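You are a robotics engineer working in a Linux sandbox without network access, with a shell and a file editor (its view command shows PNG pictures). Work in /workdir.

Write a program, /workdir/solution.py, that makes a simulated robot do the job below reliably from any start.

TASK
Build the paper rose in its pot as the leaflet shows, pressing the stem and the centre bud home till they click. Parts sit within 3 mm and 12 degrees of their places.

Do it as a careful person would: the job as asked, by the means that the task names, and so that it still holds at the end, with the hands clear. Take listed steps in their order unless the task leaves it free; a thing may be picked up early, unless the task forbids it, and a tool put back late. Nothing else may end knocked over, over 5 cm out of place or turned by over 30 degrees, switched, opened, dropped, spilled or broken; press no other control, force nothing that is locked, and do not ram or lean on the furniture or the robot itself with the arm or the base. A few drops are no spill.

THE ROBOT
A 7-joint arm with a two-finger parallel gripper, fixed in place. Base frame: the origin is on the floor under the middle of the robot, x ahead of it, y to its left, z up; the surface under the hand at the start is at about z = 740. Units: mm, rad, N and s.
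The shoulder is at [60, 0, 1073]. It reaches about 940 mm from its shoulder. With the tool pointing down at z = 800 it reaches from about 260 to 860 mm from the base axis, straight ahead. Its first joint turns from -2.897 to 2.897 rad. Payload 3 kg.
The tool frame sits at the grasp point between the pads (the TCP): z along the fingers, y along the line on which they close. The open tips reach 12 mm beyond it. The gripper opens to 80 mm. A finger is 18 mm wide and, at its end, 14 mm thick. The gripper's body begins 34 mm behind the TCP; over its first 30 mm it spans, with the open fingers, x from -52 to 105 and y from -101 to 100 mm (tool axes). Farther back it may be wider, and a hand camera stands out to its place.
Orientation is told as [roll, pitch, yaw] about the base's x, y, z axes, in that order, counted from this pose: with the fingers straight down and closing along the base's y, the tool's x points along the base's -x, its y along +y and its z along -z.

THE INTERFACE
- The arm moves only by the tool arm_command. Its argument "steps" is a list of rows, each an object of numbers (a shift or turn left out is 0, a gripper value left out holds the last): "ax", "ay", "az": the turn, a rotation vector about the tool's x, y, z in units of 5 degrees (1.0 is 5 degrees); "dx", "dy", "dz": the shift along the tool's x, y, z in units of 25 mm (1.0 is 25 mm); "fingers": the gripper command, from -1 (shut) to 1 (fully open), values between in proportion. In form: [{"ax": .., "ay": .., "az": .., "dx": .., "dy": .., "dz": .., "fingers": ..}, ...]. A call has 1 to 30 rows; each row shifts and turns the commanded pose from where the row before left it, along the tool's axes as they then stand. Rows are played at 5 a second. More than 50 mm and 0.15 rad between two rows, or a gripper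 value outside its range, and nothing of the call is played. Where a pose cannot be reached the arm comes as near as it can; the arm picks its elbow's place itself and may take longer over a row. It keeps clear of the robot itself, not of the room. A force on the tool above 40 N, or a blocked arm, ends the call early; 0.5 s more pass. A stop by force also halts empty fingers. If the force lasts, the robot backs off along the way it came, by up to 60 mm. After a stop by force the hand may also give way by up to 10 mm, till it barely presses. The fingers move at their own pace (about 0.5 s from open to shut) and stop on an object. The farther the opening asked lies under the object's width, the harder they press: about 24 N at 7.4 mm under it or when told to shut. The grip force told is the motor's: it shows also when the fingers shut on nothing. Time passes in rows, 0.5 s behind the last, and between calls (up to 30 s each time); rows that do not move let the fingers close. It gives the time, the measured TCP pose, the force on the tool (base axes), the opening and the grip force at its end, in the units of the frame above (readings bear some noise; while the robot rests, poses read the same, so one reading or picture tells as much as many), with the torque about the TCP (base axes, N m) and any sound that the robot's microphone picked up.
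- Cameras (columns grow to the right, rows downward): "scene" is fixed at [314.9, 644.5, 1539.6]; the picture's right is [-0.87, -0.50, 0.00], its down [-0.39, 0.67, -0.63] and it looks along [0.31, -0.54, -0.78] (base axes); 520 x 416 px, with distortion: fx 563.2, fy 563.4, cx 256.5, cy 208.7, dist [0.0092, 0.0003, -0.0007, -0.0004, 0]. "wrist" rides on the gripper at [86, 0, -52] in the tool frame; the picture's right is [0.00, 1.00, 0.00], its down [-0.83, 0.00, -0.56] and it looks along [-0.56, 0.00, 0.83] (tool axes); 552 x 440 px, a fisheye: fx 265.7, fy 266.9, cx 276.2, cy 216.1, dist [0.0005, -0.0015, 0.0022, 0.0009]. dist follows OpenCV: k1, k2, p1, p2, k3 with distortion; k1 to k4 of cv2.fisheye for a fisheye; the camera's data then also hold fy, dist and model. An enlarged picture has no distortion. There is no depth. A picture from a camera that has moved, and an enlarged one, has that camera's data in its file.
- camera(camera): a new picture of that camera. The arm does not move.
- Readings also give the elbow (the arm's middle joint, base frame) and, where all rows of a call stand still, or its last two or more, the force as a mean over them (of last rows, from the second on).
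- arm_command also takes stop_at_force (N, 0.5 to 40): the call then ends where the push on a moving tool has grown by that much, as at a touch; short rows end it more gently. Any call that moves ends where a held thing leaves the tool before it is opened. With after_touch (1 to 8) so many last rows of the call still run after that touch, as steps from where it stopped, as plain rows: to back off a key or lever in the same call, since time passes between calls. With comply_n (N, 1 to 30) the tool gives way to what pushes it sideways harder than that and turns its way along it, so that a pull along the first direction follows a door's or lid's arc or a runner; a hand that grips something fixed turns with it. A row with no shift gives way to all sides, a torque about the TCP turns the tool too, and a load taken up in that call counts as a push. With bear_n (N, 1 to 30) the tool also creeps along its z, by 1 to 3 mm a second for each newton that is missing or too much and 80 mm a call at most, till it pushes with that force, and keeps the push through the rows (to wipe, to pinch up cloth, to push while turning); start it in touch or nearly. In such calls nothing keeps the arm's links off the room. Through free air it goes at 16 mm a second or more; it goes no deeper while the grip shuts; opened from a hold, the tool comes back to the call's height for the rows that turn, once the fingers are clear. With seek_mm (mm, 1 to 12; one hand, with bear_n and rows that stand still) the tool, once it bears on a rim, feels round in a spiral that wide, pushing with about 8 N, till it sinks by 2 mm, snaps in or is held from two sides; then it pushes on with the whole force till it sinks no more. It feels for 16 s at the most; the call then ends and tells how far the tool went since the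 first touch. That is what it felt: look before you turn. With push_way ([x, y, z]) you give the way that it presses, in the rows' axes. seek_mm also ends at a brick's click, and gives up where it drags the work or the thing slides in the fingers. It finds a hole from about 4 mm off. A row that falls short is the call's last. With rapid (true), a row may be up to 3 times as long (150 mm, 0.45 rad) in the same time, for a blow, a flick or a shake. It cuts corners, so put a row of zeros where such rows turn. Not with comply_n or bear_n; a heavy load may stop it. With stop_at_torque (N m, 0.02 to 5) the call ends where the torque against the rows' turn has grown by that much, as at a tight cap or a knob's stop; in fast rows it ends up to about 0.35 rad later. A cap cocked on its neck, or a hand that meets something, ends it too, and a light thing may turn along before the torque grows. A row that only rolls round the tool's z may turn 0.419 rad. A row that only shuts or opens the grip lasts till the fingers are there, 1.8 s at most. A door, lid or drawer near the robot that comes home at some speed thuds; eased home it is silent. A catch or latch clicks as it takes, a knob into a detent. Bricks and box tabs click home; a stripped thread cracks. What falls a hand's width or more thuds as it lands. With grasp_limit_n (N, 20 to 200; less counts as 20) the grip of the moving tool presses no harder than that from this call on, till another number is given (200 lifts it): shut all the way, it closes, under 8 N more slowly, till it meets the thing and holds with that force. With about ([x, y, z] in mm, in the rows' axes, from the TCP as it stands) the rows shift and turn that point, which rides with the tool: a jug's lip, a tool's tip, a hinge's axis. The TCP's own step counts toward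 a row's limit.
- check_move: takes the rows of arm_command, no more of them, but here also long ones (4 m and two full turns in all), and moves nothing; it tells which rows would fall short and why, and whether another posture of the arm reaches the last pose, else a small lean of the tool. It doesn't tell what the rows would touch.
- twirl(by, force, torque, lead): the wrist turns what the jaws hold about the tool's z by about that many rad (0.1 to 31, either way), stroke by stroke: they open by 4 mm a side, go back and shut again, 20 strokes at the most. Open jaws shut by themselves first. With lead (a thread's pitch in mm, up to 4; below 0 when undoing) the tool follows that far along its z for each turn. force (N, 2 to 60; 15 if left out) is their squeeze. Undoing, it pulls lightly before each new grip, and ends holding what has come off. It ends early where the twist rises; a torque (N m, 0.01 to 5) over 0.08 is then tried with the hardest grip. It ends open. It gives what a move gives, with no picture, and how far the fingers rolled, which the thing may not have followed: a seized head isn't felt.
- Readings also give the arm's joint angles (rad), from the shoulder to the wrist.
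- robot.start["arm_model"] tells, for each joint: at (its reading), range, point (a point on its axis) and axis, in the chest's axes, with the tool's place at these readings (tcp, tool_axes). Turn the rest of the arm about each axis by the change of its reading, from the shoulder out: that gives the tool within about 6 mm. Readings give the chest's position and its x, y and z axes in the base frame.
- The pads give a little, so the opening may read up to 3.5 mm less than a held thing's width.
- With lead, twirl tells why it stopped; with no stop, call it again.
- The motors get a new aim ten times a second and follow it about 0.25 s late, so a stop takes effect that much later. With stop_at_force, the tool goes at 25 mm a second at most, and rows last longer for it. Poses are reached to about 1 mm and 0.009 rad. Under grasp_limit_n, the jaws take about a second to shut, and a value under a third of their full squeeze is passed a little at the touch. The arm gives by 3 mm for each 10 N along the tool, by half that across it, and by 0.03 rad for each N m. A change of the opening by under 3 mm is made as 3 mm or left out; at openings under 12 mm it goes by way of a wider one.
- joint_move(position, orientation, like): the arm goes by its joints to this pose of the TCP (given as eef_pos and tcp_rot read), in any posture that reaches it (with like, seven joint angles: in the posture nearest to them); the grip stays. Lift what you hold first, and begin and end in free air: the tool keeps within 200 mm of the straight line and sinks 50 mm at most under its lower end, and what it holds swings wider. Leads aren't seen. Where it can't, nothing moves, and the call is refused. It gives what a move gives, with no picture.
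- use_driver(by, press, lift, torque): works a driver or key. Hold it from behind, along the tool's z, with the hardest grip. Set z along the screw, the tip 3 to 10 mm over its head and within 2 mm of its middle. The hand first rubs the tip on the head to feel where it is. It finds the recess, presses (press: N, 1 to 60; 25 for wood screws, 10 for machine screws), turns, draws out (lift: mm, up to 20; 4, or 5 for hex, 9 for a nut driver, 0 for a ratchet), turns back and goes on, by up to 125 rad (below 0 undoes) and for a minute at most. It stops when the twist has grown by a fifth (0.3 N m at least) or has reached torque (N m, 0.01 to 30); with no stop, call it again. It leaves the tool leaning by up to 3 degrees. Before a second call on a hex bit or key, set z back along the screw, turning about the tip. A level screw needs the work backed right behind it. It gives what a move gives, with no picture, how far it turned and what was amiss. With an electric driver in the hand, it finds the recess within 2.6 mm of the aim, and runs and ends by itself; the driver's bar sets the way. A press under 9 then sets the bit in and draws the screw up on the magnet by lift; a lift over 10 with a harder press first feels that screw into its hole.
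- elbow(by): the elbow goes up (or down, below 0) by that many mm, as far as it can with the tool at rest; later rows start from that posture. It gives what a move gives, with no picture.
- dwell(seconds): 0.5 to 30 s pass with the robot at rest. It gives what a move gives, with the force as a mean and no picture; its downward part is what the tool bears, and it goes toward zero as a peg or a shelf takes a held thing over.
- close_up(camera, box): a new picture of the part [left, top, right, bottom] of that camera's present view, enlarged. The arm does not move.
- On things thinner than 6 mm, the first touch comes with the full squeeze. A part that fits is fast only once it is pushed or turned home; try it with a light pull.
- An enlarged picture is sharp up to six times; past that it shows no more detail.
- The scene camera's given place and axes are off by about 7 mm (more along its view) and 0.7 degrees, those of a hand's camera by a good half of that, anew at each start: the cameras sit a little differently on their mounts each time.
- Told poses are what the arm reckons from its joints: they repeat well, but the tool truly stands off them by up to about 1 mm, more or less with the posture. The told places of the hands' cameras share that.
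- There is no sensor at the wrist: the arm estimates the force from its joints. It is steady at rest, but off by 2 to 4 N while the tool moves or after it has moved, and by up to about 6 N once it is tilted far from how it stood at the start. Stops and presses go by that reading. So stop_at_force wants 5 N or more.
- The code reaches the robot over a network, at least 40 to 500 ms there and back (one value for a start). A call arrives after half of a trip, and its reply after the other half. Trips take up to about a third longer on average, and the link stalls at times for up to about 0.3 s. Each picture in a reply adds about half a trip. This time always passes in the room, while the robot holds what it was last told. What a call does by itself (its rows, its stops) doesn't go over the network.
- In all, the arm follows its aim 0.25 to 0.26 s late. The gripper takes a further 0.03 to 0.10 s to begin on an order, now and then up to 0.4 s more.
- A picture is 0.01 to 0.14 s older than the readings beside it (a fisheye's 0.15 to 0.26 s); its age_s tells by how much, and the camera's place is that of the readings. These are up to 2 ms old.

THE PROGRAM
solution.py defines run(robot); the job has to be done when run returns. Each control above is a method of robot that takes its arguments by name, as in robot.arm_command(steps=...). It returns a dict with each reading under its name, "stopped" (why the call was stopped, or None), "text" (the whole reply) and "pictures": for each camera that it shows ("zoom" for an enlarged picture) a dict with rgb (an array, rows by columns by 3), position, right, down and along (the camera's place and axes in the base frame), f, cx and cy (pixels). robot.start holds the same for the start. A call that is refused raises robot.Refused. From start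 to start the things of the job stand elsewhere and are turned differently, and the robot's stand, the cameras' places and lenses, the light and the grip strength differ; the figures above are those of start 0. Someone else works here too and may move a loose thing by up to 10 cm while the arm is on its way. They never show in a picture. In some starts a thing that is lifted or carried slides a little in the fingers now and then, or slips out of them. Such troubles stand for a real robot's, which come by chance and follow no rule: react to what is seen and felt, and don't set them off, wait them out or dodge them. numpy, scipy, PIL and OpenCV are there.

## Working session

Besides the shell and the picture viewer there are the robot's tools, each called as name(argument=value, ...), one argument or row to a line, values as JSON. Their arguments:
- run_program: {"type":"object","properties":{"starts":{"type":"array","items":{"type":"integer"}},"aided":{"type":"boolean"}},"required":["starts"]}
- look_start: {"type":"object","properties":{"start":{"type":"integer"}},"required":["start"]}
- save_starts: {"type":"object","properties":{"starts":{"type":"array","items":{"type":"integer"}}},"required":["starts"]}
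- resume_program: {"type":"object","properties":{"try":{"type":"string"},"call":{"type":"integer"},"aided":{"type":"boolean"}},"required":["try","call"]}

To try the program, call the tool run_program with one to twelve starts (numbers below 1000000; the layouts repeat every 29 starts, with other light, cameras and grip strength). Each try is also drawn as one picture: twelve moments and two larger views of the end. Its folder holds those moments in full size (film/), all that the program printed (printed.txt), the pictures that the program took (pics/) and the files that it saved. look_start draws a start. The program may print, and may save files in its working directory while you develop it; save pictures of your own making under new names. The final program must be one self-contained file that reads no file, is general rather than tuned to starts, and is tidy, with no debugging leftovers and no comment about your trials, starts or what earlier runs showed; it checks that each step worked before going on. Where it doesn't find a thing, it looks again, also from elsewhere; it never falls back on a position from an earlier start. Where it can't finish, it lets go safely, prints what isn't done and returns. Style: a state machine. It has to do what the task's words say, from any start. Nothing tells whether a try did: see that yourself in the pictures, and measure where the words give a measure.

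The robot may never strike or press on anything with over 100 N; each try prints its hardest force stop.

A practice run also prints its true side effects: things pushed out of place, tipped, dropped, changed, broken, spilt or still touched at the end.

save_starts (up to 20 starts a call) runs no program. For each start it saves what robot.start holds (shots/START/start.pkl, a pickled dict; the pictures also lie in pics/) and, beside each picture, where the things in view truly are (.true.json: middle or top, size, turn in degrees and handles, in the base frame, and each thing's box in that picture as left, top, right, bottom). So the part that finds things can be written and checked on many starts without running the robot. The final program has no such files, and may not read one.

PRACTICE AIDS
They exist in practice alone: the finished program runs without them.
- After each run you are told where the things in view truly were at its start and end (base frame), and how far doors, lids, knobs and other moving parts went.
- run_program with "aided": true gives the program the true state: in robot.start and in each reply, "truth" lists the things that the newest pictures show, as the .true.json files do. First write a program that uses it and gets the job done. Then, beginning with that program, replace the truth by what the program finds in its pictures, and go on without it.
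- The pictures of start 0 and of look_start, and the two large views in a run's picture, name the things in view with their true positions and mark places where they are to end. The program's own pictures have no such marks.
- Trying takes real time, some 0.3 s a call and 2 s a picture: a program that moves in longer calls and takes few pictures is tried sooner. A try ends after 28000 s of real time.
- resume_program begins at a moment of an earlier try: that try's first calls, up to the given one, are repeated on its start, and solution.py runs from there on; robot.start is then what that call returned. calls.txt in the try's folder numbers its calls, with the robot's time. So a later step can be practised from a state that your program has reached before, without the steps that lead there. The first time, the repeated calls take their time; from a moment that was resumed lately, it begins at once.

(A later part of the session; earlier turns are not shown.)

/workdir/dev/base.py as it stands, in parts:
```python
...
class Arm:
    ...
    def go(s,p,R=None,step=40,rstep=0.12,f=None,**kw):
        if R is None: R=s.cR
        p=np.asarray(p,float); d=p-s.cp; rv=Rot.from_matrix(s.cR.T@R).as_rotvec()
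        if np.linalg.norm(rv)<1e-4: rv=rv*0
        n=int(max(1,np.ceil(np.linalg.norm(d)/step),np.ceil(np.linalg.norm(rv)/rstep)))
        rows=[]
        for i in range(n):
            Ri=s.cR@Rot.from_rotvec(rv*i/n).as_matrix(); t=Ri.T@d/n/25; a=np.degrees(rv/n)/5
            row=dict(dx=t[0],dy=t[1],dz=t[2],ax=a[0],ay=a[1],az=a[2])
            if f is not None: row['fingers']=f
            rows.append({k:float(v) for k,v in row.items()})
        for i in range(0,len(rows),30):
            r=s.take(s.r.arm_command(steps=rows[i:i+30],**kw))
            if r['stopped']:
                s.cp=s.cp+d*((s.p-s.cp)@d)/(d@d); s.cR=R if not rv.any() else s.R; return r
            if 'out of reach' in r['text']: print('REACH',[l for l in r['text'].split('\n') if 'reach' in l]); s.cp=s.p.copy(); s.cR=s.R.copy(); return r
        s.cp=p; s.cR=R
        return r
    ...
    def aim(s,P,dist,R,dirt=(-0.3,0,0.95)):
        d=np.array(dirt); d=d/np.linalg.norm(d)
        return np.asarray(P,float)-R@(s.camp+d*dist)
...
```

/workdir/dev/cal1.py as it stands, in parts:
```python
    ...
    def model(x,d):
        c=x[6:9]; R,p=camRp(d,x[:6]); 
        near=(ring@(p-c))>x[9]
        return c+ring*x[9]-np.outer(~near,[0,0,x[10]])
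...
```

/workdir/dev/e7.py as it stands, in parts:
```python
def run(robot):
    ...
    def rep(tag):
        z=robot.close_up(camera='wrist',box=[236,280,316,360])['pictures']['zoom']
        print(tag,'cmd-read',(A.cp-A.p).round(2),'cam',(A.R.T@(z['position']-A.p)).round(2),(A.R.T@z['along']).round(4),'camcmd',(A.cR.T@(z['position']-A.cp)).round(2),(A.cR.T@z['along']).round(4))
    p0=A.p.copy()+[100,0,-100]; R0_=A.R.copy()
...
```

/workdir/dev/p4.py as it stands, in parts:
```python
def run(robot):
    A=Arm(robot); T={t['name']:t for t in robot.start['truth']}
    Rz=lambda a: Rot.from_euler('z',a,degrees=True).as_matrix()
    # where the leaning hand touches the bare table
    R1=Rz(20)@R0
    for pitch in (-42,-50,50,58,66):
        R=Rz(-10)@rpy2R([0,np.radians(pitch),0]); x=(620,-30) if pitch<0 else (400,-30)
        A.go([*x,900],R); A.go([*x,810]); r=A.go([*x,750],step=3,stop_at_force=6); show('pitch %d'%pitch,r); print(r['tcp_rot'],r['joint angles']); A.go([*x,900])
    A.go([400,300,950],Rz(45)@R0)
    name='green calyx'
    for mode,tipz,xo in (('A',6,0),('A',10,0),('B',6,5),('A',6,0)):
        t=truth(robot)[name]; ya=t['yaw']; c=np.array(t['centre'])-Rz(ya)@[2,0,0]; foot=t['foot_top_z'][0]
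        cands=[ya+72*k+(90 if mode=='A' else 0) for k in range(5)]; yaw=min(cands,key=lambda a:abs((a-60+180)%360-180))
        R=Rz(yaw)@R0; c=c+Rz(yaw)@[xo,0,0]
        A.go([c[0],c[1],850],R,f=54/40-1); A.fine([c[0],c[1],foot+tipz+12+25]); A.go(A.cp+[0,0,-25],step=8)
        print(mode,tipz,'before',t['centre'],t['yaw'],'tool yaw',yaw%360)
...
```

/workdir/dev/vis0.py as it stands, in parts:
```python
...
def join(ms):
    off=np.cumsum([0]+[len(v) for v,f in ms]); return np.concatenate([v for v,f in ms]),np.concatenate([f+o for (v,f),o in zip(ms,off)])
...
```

View /workdir/pics/a.png

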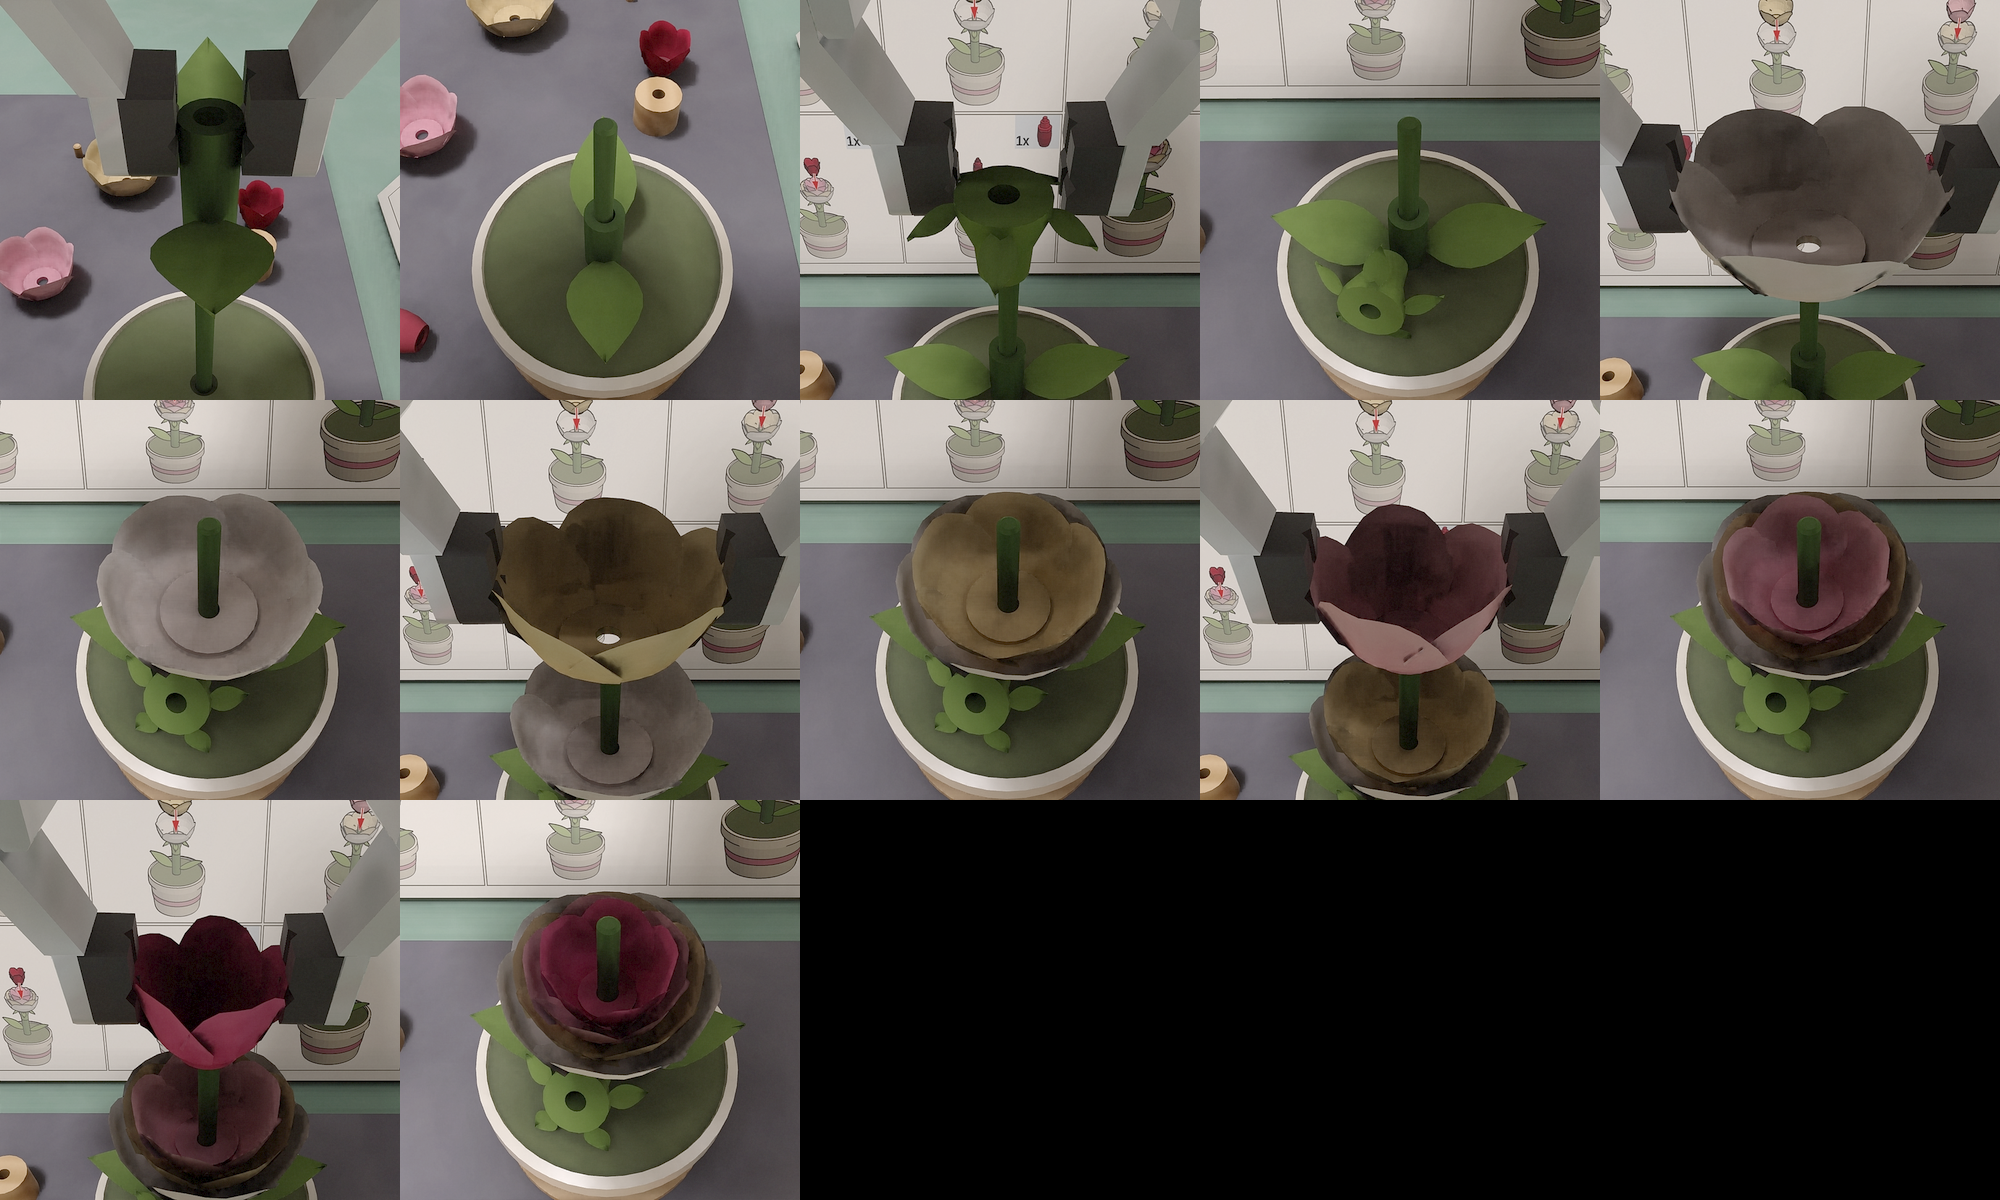

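```bash
mkdir -p /workdir/src; cd /workdir/src; cat > m1_arm.py <<'E'
"""Builds the paper rose in its pot, as the leaflet shows.

The program is a state machine (class Builder). It finds the board, the pot and the parts in its
pictures, fits a model of each part's shape to enlarged views, plans a grasp that is clear both
where the part lies and over the stem, measures the part in the hand, threads it on and checks its
seat. Units are mm, rad, N and s. A pose is a 4 x 4 matrix; many functions take stacks of them.
"""
from dataclasses import dataclass
from itertools import product

import cv2
import numpy as np
from numpy import radians as rad
from numpy.linalg import inv, norm
from scipy import ndimage
from scipy.spatial.transform import Rotation


class Setback(Exception):
    """A step did not work; the state machine tries again another way."""


class Dropped(Setback):
    """The part has left the fingers."""


# ---------------------------------------------------------------- geometry

UP = np.array([0.0, 0.0, 1.0])
HAND_DOWN = np.diag([-1.0, 1.0, -1.0])


def turn(vector):
    vector = np.array(vector, float)
    return Rotation.from_rotvec(vector.reshape(-1, 3)).as_matrix().reshape(vector.shape + (3,))


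def turn_vector(rotation):
    flat = np.array(rotation).reshape(-1, 3, 3)
    return Rotation.from_matrix(flat).as_rotvec().reshape(rotation.shape[:-1])


def yawed(angle):
    return turn(np.multiply.outer(angle, UP))


def flipped(matrix):
    return np.swapaxes(matrix, -1, -2)


def pose(rotation=np.eye(3), place=(0, 0, 0)):
    rotation, place = np.asarray(rotation), np.asarray(place, float)
    result = np.zeros(np.broadcast_shapes(rotation.shape[:-2], place.shape[:-1]) + (4, 4))
    result[..., :3, :3], result[..., :3, 3], result[..., 3, 3] = rotation, place, 1
    return result


def shifted(frame, shift):
    return pose(place=shift) @ frame


def carried(frame, points):
    """Points given in a frame, expressed in that frame's parent."""
    return np.asarray(points, float) @ flipped(frame[..., :3, :3]) + frame[..., None, :3, 3]


def place_of(frame, point):
    return frame[..., :3, :3] @ np.asarray(point, float) + frame[..., :3, 3]


def wrapped(angle, period=2 * np.pi):
    return (angle + period / 2) % period - period / 2


def angle_between(a, b):
    return norm(turn_vector(flipped(a[..., :3, :3]) @ b[..., :3, :3]), axis=-1)


def lean_and_yaw(rotation):
    """Splits a rotation into a yaw and the level turn vector that then leans the z axis."""
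    axis = np.cross(UP, rotation[..., 2]) + [1e-12, 0, 0]
    size = norm(axis, axis=-1, keepdims=True)
    lean = axis / size * np.arctan2(size, rotation[..., 2:, 2])
    rest = flipped(turn(lean)) @ rotation
    return lean, np.arctan2(rest[..., 1, 0], rest[..., 0, 0])


def tilt_of(frame):
    return np.arccos(np.clip(frame[..., 2, 2], -1, 1))


def tool_tilt(tool):
    return np.pi - tilt_of(tool)


def bearing(point):
    return np.arctan2(point[..., 1], point[..., 0])


def tool_coordinates(tool):
    """Place, lean and yaw of the tool, the yaw counted within the range of the wrist."""
    lean, yaw = lean_and_yaw(tool[..., :3, :3] @ HAND_DOWN)
    middle = bearing(tool[..., :3, 3]) + np.pi / 4
    return np.concatenate([tool[..., :3, 3], lean, (middle + wrapped(yaw - middle))[..., None]], -1)


def between(start, end, step=36.0):
    """Tool poses from just after start to end, at most one row apart."""
    a, b = tool_coordinates(start), tool_coordinates(end)
    if angle_between(start, end) < 0.3:
        b[6] = a[6] + wrapped(b[6] - a[6])
    turning = norm(b[3:6] - a[3:6]) + abs(b[6] - a[6])
    count = int(np.ceil(max(norm(b[:3] - a[:3]) / step, turning / 0.14, 1)))
    c = a + np.arange(1, count + 1)[:, None] / count * (b - a)
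    return pose(turn(c[:, 3:6]) @ yawed(c[:, 6]) @ HAND_DOWN, c[:, :3])


# ---------------------------------------------------------------- the arm

class Arm:
    """Moves the tool through poses and keeps the latest readings."""

    def __init__(self, robot):
        self.robot = robot
        self.model = {key: np.array(value, float) for key, value in robot.start["arm_model"].items()}
        self.chest = np.array(robot.start["chest position"], float)
        self.clicked = False
        self.read(robot.start)
        self.aim = self.tool.copy()
        self.resting = True

    def read(self, reply):
        rotation = Rotation.from_euler("xyz", reply["tcp_rot"]).as_matrix() @ HAND_DOWN
        self.tool = pose(rotation, reply["eef_pos"])
        self.width = reply["width"]
        self.joints = np.array(reply["joint angles"])
        self.clicked |= any(word in str(reply.get("heard", "")) for word in ("snap", "click"))
        self.resting = False
        return reply

    def rows(self, poses):
        steps = inv(np.concatenate([self.aim[None], poses[:-1]])) @ poses
        turns = np.degrees(turn_vector(steps[:, :3, :3])) / 5
        turns[norm(turns, axis=1) < 1e-3] = 0
        names = ("ax", "ay", "az", "dx", "dy", "dz")
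        return [dict(zip(names, row)) for row in np.c_[turns, steps[:, :3, 3] / 25].tolist()]

    def follow(self, poses, **options):
        """Plays the poses as rows; returns True if a touch ended the move."""
        for first in range(0, len(poses), 30):
            part, start = poses[first:first + 30], self.aim
            reply = self.read(self.robot.arm_command(steps=self.rows(part), **options))
            self.aim = part[-1].copy()
            stopped = str(reply["stopped"] or "")
            if stopped or "out of reach" in reply["text"]:
                straight = angle_between(start, self.aim) < 1e-3
                self.aim = pose(start[:3, :3], self.tool[:3, 3]) if straight else self.tool.copy()
                if "force" in stopped and "stop_at_force" in options:
                    return True
                raise Setback("a move ended early: " + (stopped or "out of reach"))
        return False

    def move(self, goal, step=36.0):
        self.follow(between(self.aim, goal, step))

    def feel(self, goal, force, step=1.0):
        """Creeps straight to the goal; returns True if it met that force on the way."""
        return self.follow(between(self.aim, goal, step), stop_at_force=force)

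    def settle(self):
        if not self.resting:
            self.read(self.robot.dwell(seconds=0.5))
            self.resting = True

    def move_exactly(self, goal):
        """Goes to the goal, then takes out most of the error with which it landed."""
        self.move(goal, 15)
        for _ in range(3):
            self.settle()
            error = goal[:3, 3] - self.tool[:3, 3]
            if norm(error[:2]) < 0.35:
                break
            self.move(shifted(self.aim, 0.7 * error))

    def set_opening(self, width, **options):
        row = {"fingers": float(np.clip(width / 40 - 1, -1, 1))}
        self.read(self.robot.arm_command(steps=[row], **options))

    def can_follow(self, poses):
        """Asks the robot whether every pose of a path from the present one is in reach."""
        picks = np.unique(np.linspace(0, len(poses) - 1, 30).round().astype(int))
        try:
            return "fall short" not in self.robot.check_move(steps=self.rows(poses[picks]))["text"]
        except self.robot.Refused:
            return False

    def kinematics(self, joints):
        """Tool poses and Jacobians (turns weighted as 200 mm a rad) for rows of joint angles."""
        frame, axes, points = pose(place=np.tile(self.chest, (len(joints), 1))), [], []
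        for axis, point, change in zip(self.model["axis"], self.model["point"], (joints - self.model["at"]).T):
            axes.append(frame[:, :3, :3] @ axis)
            points.append(place_of(frame, point))
            rotation = turn(np.outer(change, axis))
            frame = frame @ pose(rotation, point - rotation @ point)
        tool = frame @ pose(self.model["tool_axes"].T, self.model["tcp"])
        axes, points = np.stack(axes, 1), np.stack(points, 1)
        return tool, flipped(np.concatenate([np.cross(axes, tool[:, None, :3, 3] - points), 200 * axes], 2))

    def strain(self, tools):
        """How awkward each pose is for the arm: 0 if easy, infinite if out of reach."""
        if not len(tools):
            return np.zeros(0)
        low, high = self.model["range"].T + [[0.1], [-0.1]]
        low[3] = 0.68
        goal = tool_coordinates(tools)
        joints = np.tile([0, 0.3, 0, 1.6, 0, 0.5, 0], (len(tools), 1))
        joints[:, 0] = bearing(goal)
        joints[:, 6] = np.clip(joints[:, 0] - goal[:, 5 + 1], low[6], high[6])
        ease = np.array([1, 1, 0.05, 1, 1, 1, 1])
        for _ in range(24):
            tool, jacobian = self.kinematics(joints)
            twist = turn_vector(tools[:, :3, :3] @ flipped(tool[:, :3, :3]))
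            error = np.c_[tools[:, :3, 3] - tool[:, :3, 3], 200 * twist]
            free = flipped(jacobian * ease)
            step = (free @ np.linalg.solve(jacobian @ free + 60 * np.eye(6), error[..., None]))[..., 0]
            step /= np.maximum(1, abs(step).max(1, keepdims=True) / 0.35)
            joints = np.clip(joints + step, low, high)
        room = np.minimum(joints - low, high - joints).min(1)
        cost = 30 * np.maximum(0, 0.3 - room) + 15 * abs(joints[:, 2])
        return np.where(norm(error, axis=1) < 1.5, cost, np.inf)


# ---------------------------------------------------------------- the cameras

class View:
    """A picture with its camera's pose and lens."""

    def __init__(self, picture):
        u, _, vt = np.linalg.svd(np.array([picture["right"], picture["down"], picture["along"]]).T)
        self.told = pose(u @ vt, picture["position"])
        self.camera = self.told
        self.rgb = np.asarray(picture["rgb"])
        self.size = np.array(self.rgb.shape[1::-1])
        self.focus = np.array([picture["f"], picture.get("fy", picture["f"])])
        self.centre = np.array([picture["cx"], picture["cy"]])
        self.fisheye = picture["dist"] if picture.get("model") == "fisheye" else None
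        self.fingers = np.zeros((0, 3, 3))
        self.gradients = None

    def pixels(self, points):
        """The pixels of points that are given in the camera's own frame."""
        if self.fisheye is None:
            return self.centre + self.focus * points[..., :2] / np.maximum(points[..., 2:], 1e-3)
        side = norm(points[..., :2], axis=-1, keepdims=True) + 1e-9
        angle = np.arctan2(side, points[..., 2:])
        angle = angle * (1 + sum(k * angle ** (2 * i + 2) for i, k in enumerate(self.fisheye)))
        return self.centre + self.focus * angle * points[..., :2] / side

    def local(self, points):
        return (points - self.camera[:3, 3]) @ self.camera[:3, :3]


def sampled(image, pixels):
    pixels = pixels.astype(np.float32)
    return cv2.remap(image, pixels[..., 0], pixels[..., 1], cv2.INTER_LINEAR, borderMode=cv2.BORDER_REPLICATE)
E
python - <<'E'
import pickle,numpy as np
for s in (1,2,8):
    d=pickle.load(open(f'/workdir/shots/{s}/start.pkl','rb')); print(d['tcp_rot'],d['arm_model']['tool_axes'],d['joint angles'])
E
grep -h -i "heard\|stopped" -r /workdir/runs/01[1-5]*/printed.txt | cut -c1-250 | head; grep -n "stopped" /workdir/dev/*.py | head -3
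```

```text
[0.0, 0.0, 0.0] [[-1.0, 0.0002, 0.0002], [0.0002, 1.0, 0.0], [-0.0002, 0.0, -1.0]] [0.337, -0.426, 0.038, 2.567, 0.019, 0.998, 0.361]
[0.002, -0.002, 0.002] [[-1.0, -0.0023, -0.0015], [-0.0023, 1.0, 0.0022], [0.0015, 0.0022, -1.0]] [1.131, -0.466, 0.454, 2.52, 0.227, 1.056, 1.426]
[0.0, 0.0, 0.002] [[-1.0, -0.0013, 0.0002], [-0.0013, 1.0, 0.0003], [-0.0002, 0.0003, -1.0]] [1.175, -0.127, 0.0, 2.307, 0.0, 0.962, 1.173]
STOP stopped in row 8: the force on the tool changed by as much as was asked; the commanded pose now lies on the row's line, as far along as the tool got
down [657.8, 190.2, 869.3] [0.004, -0.003, 0.0] F [0.7, -1.5, 0.9] w 5.2 24.1 stopped in row 8: the force on the tool changed by as much as was asked; the commanded pose now lies on the row's line, as far along as the tool got ["stopped in row 8: the
press [658.5, 190.7, 866.5] [-0.002, -0.005, 0.0] F [-1.6, -1.3, 13.6] w 5.2 23.8 None ['heard: snap']
STOP stopped in row 6: the force on the tool changed by as much as was asked; the commanded pose now lies on the row's line, as far along as the tool got
press [660.6, 191.4, 866.8] [0.001, -0.004, -0.002] F [0.0, -2.6, 6.3] w 5.5 23.8 stopped in row 6: the force on the tool changed by as much as was asked; the commanded pose now lies on the row's line, as far along as the tool got ["stopped in row 6:
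STOP stopped in row 6: the force on the tool changed by as much as was asked; the commanded pose now lies on the row's line, as far along as the tool got
press [661.5, 191.1, 867.0] [0.005, -0.012, 0.0] F [1.3, -2.2, 3.2] w 5.5 24.1 stopped in row 6: the force on the tool changed by as much as was asked; the commanded pose now lies on the row's line, as far along as the tool got ["stopped in row 6: th
press [658.2, 190.0, 867.2] F [2.3, -1.0, 9.8] w 5.2 23.7  ['heard: snap']
press [578.7, 493.9, 866.9] F [-1.4, -2.2, 13.7] w 5.2 22.1  ['heard: snap']
touch [577.4, 495.1, 908.0] F [-0.6, 0.4, 0.9] w 0.0 0.1 STOP ['heard: snap']
/workdir/dev/base.py:27:            if r['stopped']:
/workdir/dev/base.py:54:    print(tag,r['eef_pos'],'F',r['force'],'w',r['width'],r['grip_force'],'STOP' if r['stopped'] else '',[e[:60] for e in extra if not e.startswith(('stopped in','mean'))])
```

```bash
cd /workdir/src; python - <<'E'
s=open('m1_arm.py').read()
s=s.replace('''self.clicked |= any(word in str(reply.get("heard", "")) for word in ("snap", "click"))''','''self.clicked |= "snap" in reply["text"] or "click" in reply["text"]''').replace("goal[:, 5 + 1]","goal[:, 6]")
s+='''

class Eye:
    """The wrist camera."""

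    def __init__(self, arm):
        self.arm = arm
        self.lens = View(arm.robot.start["pictures"]["wrist"])
        self.mounts = [inv(arm.tool) @ self.lens.told]
        self.correction = np.eye(4)

    @property
    def mount(self):
        """The camera's pose in the tool frame, from all readings so far and the calibration."""
        mean = np.mean(self.mounts, 0)
        u, _, vt = np.linalg.svd(mean[:3, :3])
        return pose(u @ vt, mean[:3, 3]) @ self.correction

    def view(self, picture):
        view = View(picture)
        self.mounts.append(inv(self.arm.tool) @ view.told)
        view.camera = view.told @ self.correction
        fingers = joined([box_mesh(*box) for box in finger_boxes(self.arm.width)])
        view.fingers = carried(inv(self.mount), fingers[0])[fingers[1]]
        return view

    def wide(self):
        self.arm.settle()
        return self.view(self.arm.robot.camera(camera="wrist")["pictures"]["wrist"])

    def zoom(self, point, radius):
        """An enlarged picture of the ball of that radius round the point."""
        self.arm.settle()
        local = place_of(inv(self.arm.tool @ self.mount), point)
        half = max(radius / norm(local) * self.lens.focus[0], 40)
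        middle = np.clip(self.lens.pixels(local), half, self.lens.size - half)
        box = np.r_[middle - half, middle + half].clip(0, np.tile(self.lens.size, 2))
        return self.view(self.arm.robot.close_up(camera="wrist", box=box.tolist())["pictures"]["zoom"])
'''
open('m1_arm.py','w').write(s)
E
cat > m2_shapes.py <<'E'


# ---------------------------------------------------------------- shapes

def sheet(points, closed=False):
    """Corners and triangles of a grid of points, closed into a tube if asked."""
    rows, columns = points.shape[:2]
    i, j = np.meshgrid(np.arange(rows - 1), np.arange(columns - (not closed)), indexing="ij")
    k = (j + 1) % columns
    quads = np.stack([i * columns + j, i * columns + k, (i + 1) * columns + k, (i + 1) * columns + j], -1)
    quads = quads.reshape(-1, 4)
    return points.reshape(-1, 3), np.r_[quads[:, [0, 1, 2]], quads[:, [0, 2, 3]]]


def joined(meshes):
    starts = np.cumsum([0] + [len(corners) for corners, _ in meshes])
    return (np.concatenate([corners for corners, _ in meshes]),
            np.concatenate([triangles + start for (_, triangles), start in zip(meshes, starts)]))


def lathe(profile, count=20):
    angle = np.arange(count) * 2 * np.pi / count
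    r, z = np.array(profile, float).T[..., None]
    return sheet(np.stack([r * np.cos(angle), r * np.sin(angle), z + 0 * angle], -1), closed=True)


def around(mesh, count):
    return [(mesh[0] @ yawed(k * 2 * np.pi / count).T, mesh[1]) for k in range(count)]


def box_mesh(low, high):
    corners = np.array(list(product(*zip(low, high))), float)
    quads = np.array([[0, 1, 3, 2], [4, 6, 7, 5], [0, 4, 5, 1], [2, 3, 7, 6], [0, 2, 6, 4], [1, 5, 7, 3]])
    return corners, np.r_[quads[:, [0, 1, 2]], quads[:, [0, 2, 3]]]


def leaf(inner, outer, low, high, arch, width, bulge, count):
    along, across = np.linspace(0, 1, count)[:, None], np.array([-1.0, 0.0, 1.0])
    x = inner + (outer - inner) * along + 0 * across
    y = width * np.sin(np.pi * (0.02 + 0.975 * along) ** bulge) * across
    return sheet(np.stack([x, y, low + (high - low) * along + 4 * arch * along * (1 - along) + 0 * across], -1))


def cup(rim, disc, round2, round4, skew, flat, flare, span, belly, waist, foot, top):
    """Five overlapping petals round a disc with a hole."""
    u, v = np.linspace(-1, 1, 9), np.array([0, 0.2, 0.45, 0.75, 1])[:, None]
    z = foot + (top - round2 * u ** 2 - round4 * u ** 4 - foot) * v
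    h = (z - foot) / (top - foot)
    r = disc + (rim - disc) * h * (1 + (1 - h) * (belly + waist * (1 - 2 * h)))
    r = r + v ** 0.5 * (skew * u + flat * u ** 2) + v ** 4 * flare * u ** 2
    petal = sheet(np.stack([r * np.cos(u * span), r * np.sin(u * span), z], -1))
    return around(petal, 5) + [lathe([(3.35, 0), (disc, 0), (disc, 2.5), (3.35, 2.5), (3.35, 0)])]


def tube(profile):
    """A turned part with a hole for the stem."""
    return lathe([(3.35, 0)] + profile + [(3.35, profile[-1][1]), (3.35, 0)])


def finger_boxes(opening):
    """The fingers in the tool frame, each as the box of its tip and that of its wider root."""
    boxes = []
    for side in (-1, 1):
        for half, near, far, back, front in ((9, 0, 14.5, -7, 12), (10.5, 4, 27, -36, -7)):
            left, right = sorted(side * (opening / 2 + y) for y in (near, far))
            boxes.append(((-half, left, back), (half, right, front)))
    return boxes


HAND_BOXES = [((-32, -102, -100), (32, 102, -35)),      # body
              ((-52, -17, -90), (-32, 17, -43)),        # connector
              ((32, -15, -100), (105, 15, -56)),        # camera boom
              ((72, -17, -56), (90, 17, -44)),          # lens
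              ((-50, -50, -270), (50, 50, -100))]       # wrist


def surface_points(boxes, spacing):
    points = []
    for low, high in boxes:
        grid = np.stack(np.meshgrid(*[np.linspace(a, b, int(np.ceil((b - a) / spacing)) + 1)
                                      for a, b in zip(low, high)]), -1).reshape(-1, 3)
        points.append(grid[((grid == low) | (grid == high)).any(1)])
    return np.concatenate(points)


class Shape:
    """A mesh with its edges. Edges above `smooth_to` are too ragged to be matched."""

    def __init__(self, meshes, smooth_to=np.inf):
        self.corners, self.triangles = joined(meshes)
        faces = {}
        for face, (a, b, c) in enumerate(self.triangles.tolist()):
            for edge in ((a, b), (b, c), (c, a)):
                faces.setdefault(tuple(sorted(edge)), []).append(face)
        self.edges = np.array(list(faces))
        self.sides = np.array([(pair[0], pair[-1]) for pair in faces.values()])
        self.clean = self.corners[self.edges, 2].max(1) <= smooth_to
        a, b, c = self.corners[self.triangles].transpose(1, 0, 2)
        self.normals = np.cross(b - a, c - a)
        areas = norm(self.normals, axis=1) + 1e-12
        self.normals /= areas[:, None]
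        self.creased = (self.normals[self.sides[:, 0]] * self.normals[self.sides[:, 1]]).sum(1) < 0.5
        self.middle = np.array([0, 0, (self.corners[:, 2].min() + self.corners[:, 2].max()) / 2])
        self.radius = norm(self.corners - self.middle, axis=1).max()
        random = np.random.default_rng(0)
        chosen = random.choice(len(areas), 1500, p=areas / areas.sum())
        self.points = (random.dirichlet([1, 1, 1], 1500)[..., None] * self.corners[self.triangles[chosen]]).sum(1)


@dataclass
class Part:
    name: str
    shape: Shape
    seat: float             # height of its base over the pot's rim when it is in place
    period: float           # the turn after which it looks the same; 0 if any does
    phase: float            # yaw of a petal or leaf from the board's long side when it is in place
    width: float            # across the place where it is gripped
    grip: float             # height of that place over its base
    floor: float            # the fingers stay this far over its base


FIFTH = 2 * np.pi / 5
STEM_LENGTH, STEM_TOP = 98, 74
STEM = Part("stem", Shape([lathe([(0.01, 0), (2.3, 0), (3, 1), (3, 97), (2.3, 98), (0.01, 98)], 16)]),
            STEM_TOP - STEM_LENGTH, 0, 0, 6, 91, 70)
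SPRIG = Part("leaf sprig", Shape(around(leaf(4.86, 44, 8.2, 24.4, 0.8, 12, 0.83, 9), 2)
                                 + [tube([(6.5, 0), (6.5, 29.8)])]), 0, np.pi, 0, 13, 27, 18)
CALYX = Part("calyx", Shape(around(leaf(9, 21.26, 18.64, 12.95, 0.26, 4, 0.85, 7), 5)
                            + [tube([(6.56, 0), (7, 7.63), (10.46, 16.72), (10.46, 19.7)])]),
             30, FIFTH, 0, 40, 14, 4)
LAYERS = [
    Part("white petal layer", Shape(cup(30.81, 15.04, 4.44, 2.87, .29, .46, .84, .71, 1.03, .5, -.59, 22.87)),
         50, FIFTH, 0, 61, 21, 8),
    Part("cream petal layer", Shape(cup(26.55, 12.89, 3.59, 4.75, .33, .42, .88, .72, .99, .48, -.55, 22.76)),
         53, FIFTH, FIFTH / 2, 52, 21, 8),
    Part("pale pink petal layer", Shape(cup(22.46, 10.83, 4.79, 2.45, .34, .07, 1.49, .7, .98, .84, .36, 22.98)),
         56, FIFTH, 0, 44, 21, 9),
    Part("deep pink petal layer", Shape(cup(18.22, 8.73, 3.87, 4.57, .21, .23, 1.63, .73, .92, 1.12, .59, 22.77)),
         59, FIFTH, FIFTH / 2, 35, 21, 11),
    Part("red petal layer", Shape(cup(13.94, 6.67, 2.83, 5.75, .32, .14, 1.58, .75, .74, 1.08, 1.18, 22.88)),
         62, FIFTH, 0, 27, 21, 13.5)]
BUD = Part("centre bud", Shape([lathe([(3.35, 9), (3.35, 0), (5.6, 0), (7.5, 4.95), (8.3, 11.1), (7.7, 18.5), (6, 18.6),
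                                       (8, 21), (7.3, 25.5), (4.5, 30.5), (0.01, 30.5)])], smooth_to=18.55),
           65, 0, 0, 17, 24, 16)
PARTS = [STEM, SPRIG, CALYX] + LAYERS + [BUD]

PLASTER = -1.7
POT = Shape([lathe([(37, -40), (43, -7), (45.9, -7), (45.9, 0), (42.2, 0), (42, PLASTER), (5.5, PLASTER),
                    (3.3, -4), (3.3, -20)], 40)])
BOARD_SIZE, BOARD_THICKNESS, POT_HEIGHT = np.array([600, 260]), 9, 50
POT_ON_BOARD, HOLDER_ON_BOARD = np.array([0, 40, POT_HEIGHT]), np.array([-105, 70, 0])
E
cat > m4_site.py <<'E'


# ---------------------------------------------------------------- the work site

CELL = 2.0
MAP_LOW, MAP_HIGH = np.array([-560, -520]), np.array([560, 440])
MAP_X, MAP_Y = np.meshgrid(*[np.arange(a, b + 1, CELL) for a, b in zip(MAP_LOW, MAP_HIGH)])
ON_BOARD = (abs(MAP_X) <= BOARD_SIZE[0] / 2) & (abs(MAP_Y) <= BOARD_SIZE[1] / 2)


def greenness(rgb):
    light = np.log(rgb.astype(np.float32) + 4)
    return np.clip(light[..., 1] - np.maximum(light[..., 0], light[..., 2]), -0.06, 0.1)


def find_rectangle(green, cell, angles):
    """The board in a top view of greenness: contrast of its outline, middle (cells), angle."""
    best = (-np.inf, None, None)
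    middle = (np.array(green.shape[::-1]) - 1) / 2

    def total(image, grown):
        size = tuple(int(n) | 1 for n in np.round((BOARD_SIZE + 2 * grown) / cell))
        return cv2.boxFilter(image, -1, size, normalize=False, borderType=cv2.BORDER_CONSTANT)

    for angle in angles:
        warp = cv2.getRotationMatrix2D(tuple(middle), np.degrees(angle), 1)
        image = cv2.warpAffine(green, warp, green.shape[::-1])
        contrast = (total(image, 16) - 2 * total(image, 0) + total(image, -16)) * cell ** 2
        _, peak, _, spot = cv2.minMaxLoc(contrast / (32 * BOARD_SIZE.sum()))
        if peak > best[0]:
            best = (peak, cv2.invertAffineTransform(warp) @ [*spot, 1], angle)
    return best


def board_from_afar(views, height):
    """A first pose of the board from pictures of the whole table, or None."""
    x, y = np.meshgrid(np.arange(-200, 1400, 4.0), np.arange(-1200, 1200, 4.0))
    points = np.stack([x, y, np.full_like(x, height)], -1)
    green, count = np.zeros(x.shape, np.float32), np.zeros(x.shape, np.float32)
    for view in views:
        pixels, seen = view_of(view, points)
        green += seen * greenness(sampled(view.rgb, pixels))
        count += seen
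    contrast, spot, angle = find_rectangle(green / np.maximum(count, 1), 4, rad(np.arange(0, 180, 2.5)))
    if contrast < 0.05:
        return None
    place = points[0, 0] + np.r_[4 * spot, 0]
    facing_away = (yawed(angle)[:, 1] @ place) > 0
    return pose(yawed(angle + np.pi * (not facing_away)), place)


def view_of(view, points):
    """The pixels of points, and which of them lie in the picture and clear of the hand."""
    local = view.local(points)
    pixels = view.pixels(local)
    free = np.zeros(view.size[::-1], np.uint8)
    free[3:-3, 3:-3] = 255
    for triangle in view.fingers:
        corners = view.pixels(triangle).round().astype(np.int32)
        cv2.fillConvexPoly(free, corners, 0)
        cv2.polylines(free, [corners], True, 0, 25)
    seen = (sampled(free, pixels) == 255) & (local[..., 2] > 0.52 * norm(local, axis=-1))
    if len(view.fingers):
        seen &= local[..., 1] < 0.65 * local[..., 2]
    return pixels, seen


class Site:
    """The board's pose and a map of heights over it, for keeping the hand clear of things."""

    def __init__(self, board):
        self.board = board
        self.pot = pose(board[:3, :3], place_of(board, POT_ON_BOARD))
        self.leaflet = np.array([[-280.0, 150], [280, 150]])
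        self.clutter = np.zeros_like(MAP_X)
        self.loose = {}
        self.placed = []

    def on_board(self, point):
        return place_of(inv(self.board), point)

    def distances(self, point):
        x, y, _ = self.on_board(point)
        return np.hypot(MAP_X - x, MAP_Y - y)

    def leaflet_heights(self):
        start, end = self.leaflet
        x, y = (end - start) / norm(end - start)
        along = (MAP_X - start[0]) * x + (MAP_Y - start[1]) * y
        behind = (MAP_Y - start[1]) * x - (MAP_X - start[0]) * y
        inside = (along > -8) & (along < norm(end - start) + 8) & (behind > -4) & (behind < 210)
        return np.where(inside, np.minimum(3.2 * (behind + 4), 265), -np.inf)

    def heights(self, without=None):
        """Heights over the board's top of all that stands there, but for one part."""
        heights = np.where(ON_BOARD, 0.0, -BOARD_THICKNESS) + self.clutter
        heights = np.maximum(heights, self.leaflet_heights())
        heights[self.distances(place_of(self.board, HOLDER_ON_BOARD)) < 13] = 21
        for radius, top in ((50, 12), (47, POT_HEIGHT)):
            heights[self.distances(self.pot[:3, 3]) < radius] = top
        for part, frame in self.loose.values():
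            if part is not without:
                self.draw(heights, part, frame)
        for part in self.placed:
            self.draw(heights, part, self.home(part))
        return heights.astype(np.float32)

    def draw(self, heights, part, frame):
        points = carried(inv(self.board) @ frame, np.r_[part.shape.points, part.shape.corners])
        np.maximum.at(heights, self.cells(points), points[:, 2])

    def home(self, part):
        return self.pot @ pose(yawed(part.phase), part.seat * UP)

    @staticmethod
    def cells(points):
        index = np.clip((points[..., :2] - MAP_LOW) / CELL + 0.5, 0, (MAP_HIGH - MAP_LOW) / CELL).astype(np.intp)
        return index[..., 1], index[..., 0]


class Room:
    """Free space at one moment, at a tight and at a wide berth."""

    def __init__(self, site, without=None):
        self.site = site
        self.bare = site.heights(without)
        self.tight, self.wide = [cv2.dilate(self.bare, cv2.getStructuringElement(cv2.MORPH_ELLIPSE, (n, n)))
                                 for n in (3, 13)]

    def gap(self, frames, points, heights):
        """For each frame, the least height of the points that it carries over the map."""
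        frames = (inv(self.site.board) @ frames).astype(np.float32)
        gaps = []
        for first in range(0, len(frames), 200):
            local = carried(frames[first:first + 200], points)
            gaps.append((local[..., 2] - heights[self.site.cells(local)]).min(1))
        return np.concatenate(gaps) if gaps else np.zeros(0)


BODY_POINTS = np.r_[surface_points(HAND_BOXES[:4], 7), surface_points(HAND_BOXES[4:], 17)]


def hand_points(*openings):
    return np.concatenate([BODY_POINTS] + [surface_points(finger_boxes(opening), 3.7) for opening in openings])
E
cat > m5_plan.py <<'E'


# ---------------------------------------------------------------- ways and viewpoints

def tool_rotations(leans, yaws):
    """Tool rotations for every lean (level turn vector) and yaw."""
    return (turn(leans)[:, None] @ yawed(np.asarray(yaws)) @ HAND_DOWN).reshape(-1, 3, 3)


def outward_leans(point, degrees):
    """Leans that point the fingers away from the robot, or towards it if below 0."""
    return np.outer(rad(degrees), yawed(bearing(point)) @ [0, -1, 0])


class Pilot:
    """Takes the hand from place to place and to viewpoints without touching anything."""

    def __init__(self, arm, eye, site):
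        self.arm, self.eye, self.site = arm, eye, site
        self.load = np.zeros((0, 3))

    def points(self):
        return np.r_[hand_points(self.arm.width), self.load]

    def route(self, start, goal, room, points):
        """Waypoints of a clear way: straight, or else up, across and down. None if there is none."""
        level, ends = self.site.board[2, 3], np.stack([start, goal])
        least = min(room.gap(ends, points, room.tight).min(), 3) - 1
        top = ends[:, 2, 3].max()
        ways = [[start, goal]]
        for height, inward in ((top, 0), (top + 35, 0), (level + 190, 0), (level + 240, 0), (level + 240, 80),
                               (level + 330, 140)):
            over = shifted(ends, np.outer(np.maximum(height - ends[:, 2, 3], 0), UP))
            near = shifted(over, -inward * yawed(bearing(over[:, :3, 3]))[..., 0])
            ways.append([start, over[0], near[0], near[1], over[1], goal])
        for way in ways:
            legs = [between(a, b, 10) for a, b in zip(way, way[1:])]
            across = np.concatenate(legs[1:-1] or legs)
            path = np.concatenate(legs)
            if (room.gap(across, points, room.wide).min() > 10 and room.gap(path, points, room.tight).min() > least
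                    and np.isfinite(self.arm.strain(path[::3])).all()):
                return way[1:]
        return None

    def path(self, waypoints, step=36.0):
        """The rows' poses through the waypoints, with a pause at each corner."""
        legs = [np.r_[between(a, b, step), b[None]] for a, b in zip([self.arm.aim] + waypoints, waypoints)
                if not np.allclose(a, b, atol=1e-3)]
        return np.concatenate(legs or [self.arm.aim[None]])

    def travel(self, goal, room=None, then=()):
        """Goes to the goal if it, and the poses that are to follow, can be reached; tells whether it did."""
        way = self.route(self.arm.aim, goal, room or Room(self.site), self.points())
        if way is None or not self.arm.can_follow(self.path(way + list(then))):
            return False
        self.arm.follow(self.path(way, 30 if len(self.load) else 42))
        return True

    def viewpoints(self, target, rotations, rows, distances, columns):
        """Tool poses that put the target at those angles of the picture: one group for each choice of
        rotation, row and distance, and in it one pose for each column."""
        mount = self.eye.mount
        row, distance, column = np.meshgrid(rad(rows), distances, rad(columns), indexing="ij")
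        rays = np.stack([np.sin(column), np.cos(column) * np.sin(row), np.cos(column) * np.cos(row)], -1)
        in_tool = carried(mount, (rays * distance[..., None]).reshape(-1, 3))
        tools = pose(rotations[:, None], target - in_tool @ flipped(rotations))
        return tools.reshape(-1, len(columns), 4, 4)

    def look(self, target, radius, groups, steep=rad(70), above=None):
        """Takes pictures of the target from the best group of viewpoints; wide ones if there is no radius."""
        room, flat = Room(self.site), groups.reshape(-1, 4, 4)
        rays = (flat @ self.eye.mount)[:, :3, 3] - target
        elevation = np.arcsin(rays[:, 2] / norm(rays, axis=1))
        cost = (40 * abs(elevation - steep) + 10 * tool_tilt(flat) + 0.08 * norm(rays, axis=1)
                + 5 * abs(tool_coordinates(flat)[:, 6] - tool_coordinates(self.arm.aim)[6]))
        cost += np.where(room.gap(flat, self.points(), room.wide) > 8, 0, np.inf)
        if above is not None:
            cost += 60 * self.hidden(room, target, rays, radius, above)
        clear = np.isfinite(cost)
        cost[clear] += self.arm.strain(flat[clear])
        cost = cost.reshape(len(groups), -1).mean(1)
        for index in np.argsort(cost)[:6]:
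            views = []
            for tool in sorted(groups[index], key=lambda frame: norm(frame[:3, 3] - self.arm.aim[:3, 3])):
                if np.isinf(cost[index]) or not self.travel(tool, room):
                    break
                views.append(self.eye.zoom(target, radius) if radius else self.eye.wide())
            else:
                return views
        raise Setback("no viewpoint is in reach")

    def hidden(self, room, target, rays, radius, above):
        """The share of a disc round the target that things taller than `above` hide along each ray."""
        disc = target + np.r_[[[0, 0, 0]], yawed(np.arange(6) * np.pi / 3)[..., 0] * radius * 0.5]
        points = disc[:, None] + rays[:, None, None] * np.linspace(0.02, 0.9, 50)[:, None]
        local = carried(inv(self.site.board), points)
        tops = room.tight[self.site.cells(local)]
        return ((tops > local[..., 2]) & (tops > above - self.site.board[2, 3])).any(2).mean(1)

    def overview(self, x, y):
        """A wide picture from high over that place of the board."""
        target = place_of(self.site.board, (x, y, 0))
        yaw = bearing(self.site.board[:3, 1])
        rotations = tool_rotations(outward_leans(target, [-15, -8, 0, 10, 20]), [yaw])
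        return self.look(target, None, self.viewpoints(target, rotations, [-15], [350], [0]), rad(90))[0]

    def look_twice(self, target, radius, turned=0.0):
        """Two enlarged pictures of a thing on the table from either side of it."""
        yaws = bearing(target) + turned + rad([0, 45, -45, 90, -90, 135, 180])
        rotations = tool_rotations(outward_leans(target, [0, 15, 30]), yaws)
        groups = self.viewpoints(target, rotations, [-20, -8], [160, 200, 250], [-22, 22])
        return self.look(target, radius, groups, above=target[2] + 25)
E
cat > ../dev/t_board.py <<'E'
import sys,pickle,json,time
exec(''.join(open('/workdir/src/'+f).read() for f in ('m1_arm.py','m2_shapes.py','m4_site.py','m5_plan.py')))
for s in range(29):
    d=pickle.load(open(f'/workdir/shots/{s}/start.pkl','rb'))
    t={}
    for c in ['scene','wrist']:
        for x in json.load(open(f'/workdir/shots/{s}/pics/000_{c}.true.json'))['things']: t[x['name']]=x
    st=np.array(t['rose stem']['centre']); yaw=rad(-45 if st[1]>450 else -90)
    v=View(d['pictures']['scene']); t0=time.time()
    fr=find_rectangle
    def spy(*a):
        r=fr(*a); print(round(r[0],3),end=' '); return r
    find_rectangle=spy
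    B=board_from_afar([v],749); find_rectangle=fr
    print(s,(place_of(B,HOLDER_ON_BOARD)-st)[:2].round(),np.degrees(bearing(B[:3,0])-yaw).round(1),round(time.time()-t0,2))
E
python ../dev/t_board.py
```

```text
0.127 0 [  3. -10.] -0.0 0.34
0.109 1 [-8. 17.] -0.0 0.26
0.101 2 [9. 6.] -0.0 0.26
0.129 3 [-5. 18.] -0.0 0.25
0.12 4 [ -1. -16.] -0.0 0.25
0.096 5 [-11. -18.] -0.0 0.26
0.128 6 [-11. -10.] -0.0 0.37
0.121 7 [9. 0.] -0.0 0.36
0.122 8 [-5. -3.] -0.0 0.34
0.13 9 [9. 0.] -0.0 0.37
0.096 10 [-9.  2.] -0.0 0.26
0.12 11 [-21.  -6.] -0.0 0.26
0.119 12 [37.  8.] -0.0 0.27
0.108 13 [-7. -1.] -0.0 0.27
0.106 14 [ 15. -22.] -0.0 0.38
0.11 15 [ 5. -6.] -0.0 0.35
0.077 16 [-36.  39.] -0.0 0.35
0.089 17 [-4.  2.] -0.0 0.38
0.11 18 [-7.  0.] -0.0 0.29
0.128 19 [-13. -12.] -0.0 0.25
0.112 20 [-13. -16.] -0.0 0.22
0.113 21 [-15. -12.] -0.0 0.24
0.116 22 [21.  2.] -0.0 0.23
0.14 23 [-11.  16.] -0.0 0.23
0.129 24 [ 5. -9.] -0.0 0.23
0.101 25 [-5.  0.] -0.0 0.23
0.098 26 [-13.  19.] -0.0 0.23
0.111 27 [-25.  -6.] -0.0 0.22
0.087 28 [-5. 14.] -0.0 0.22
```

```bash
cd /workdir/dev; cat > d1.py <<'E'


import pickle, time
def run(robot):
    T={}
    class Spy:
        def __getattr__(s,n):
            a=getattr(robot,n)
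            if n in('start','Refused'): return a
            def f(**k):
                r=a(**k)
                if n in('camera','close_up'):
                    for t in r.get('truth',[]): T[t['name']]=t
                return r
            return f
    for t in robot.start['truth']: T[t['name']]=t
    arm=Arm(Spy()); eye=Eye(arm); log={}
    def keep(tag,views): log[tag]=[dict(v.__dict__) for v in views]
    board=board_from_afar([View(robot.start['pictures']['scene'])],749)
    site=Site(board); pilot=Pilot(arm,eye,site); log['board0']=board
    keep('over',[pilot.overview(x,-60) for x in sorted((-220,0,220),key=lambda x:norm(place_of(board,(x,0,0))-arm.tool[:3,3]))])
    st=np.array(T['rose stem']['centre']); R=board[:3,:3]
    site=Site(pose(R,st*[1,1,0]+749*UP-R@HOLDER_ON_BOARD)); pilot.site=site; log['board']=site.board
    names={'stem':'rose stem','calyx':'green calyx'}
    for p in PARTS:
        t=T.get(names.get(p.name,p.name))
        if t: site.loose[p.name]=(p,pose(yawed(rad(t['yaw'])),np.array(t['centre'])-p.shape.middle))
    pot=site.pot[:3,3]
    try:
        for k,turned in enumerate((0,90)):
            rot=tool_rotations(outward_leans(pot,[0,10]),[bearing(pot)+rad(turned)])
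            keep('pot%d'%k,pilot.look(pot,62,pilot.viewpoints(pot,rot,[-12],[190],[-25,25])))
        rot=tool_rotations(outward_leans(pot,[0,10]),[bearing(pot)])
        keep('pot2',pilot.look(pot,62,pilot.viewpoints(pot,rot,[-12],[340],[0])))
        pilot.overview(0,-250) if False else None
        pilot.travel(pose(rot[0],place_of(site.board,(0,-330,130))))
        for w in (80,20):
            arm.set_opening(w); arm.settle(); keep('fingers%d'%w,[eye.zoom(arm.tool[:3,3],w/2+24)]); log['w%d'%w]=(arm.width,arm.tool.copy())
        arm.set_opening(80)
    except Setback as e: print('pot',e)
    for p in PARTS:
        t=T.get(names.get(p.name,p.name))
        if not t: print('missing',p.name); continue
        t0=time.process_time()
        try: keep(p.name,pilot.look_twice(np.array(t['centre']),p.shape.radius+12))
        except Setback as e: print(p.name,e)
        print(p.name,round(time.process_time()-t0,1),np.degrees(tool_coordinates(arm.tool)[3:]).round(),arm.joints.round(1))
    log['truth']=T; log['mount']=eye.mount
    pickle.dump(log,open('log.pkl','wb'))
E
cat ../src/m1_arm.py ../src/m2_shapes.py ../src/m4_site.py ../src/m5_plan.py d1.py > ../solution.py
```

```text
(no output)
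```

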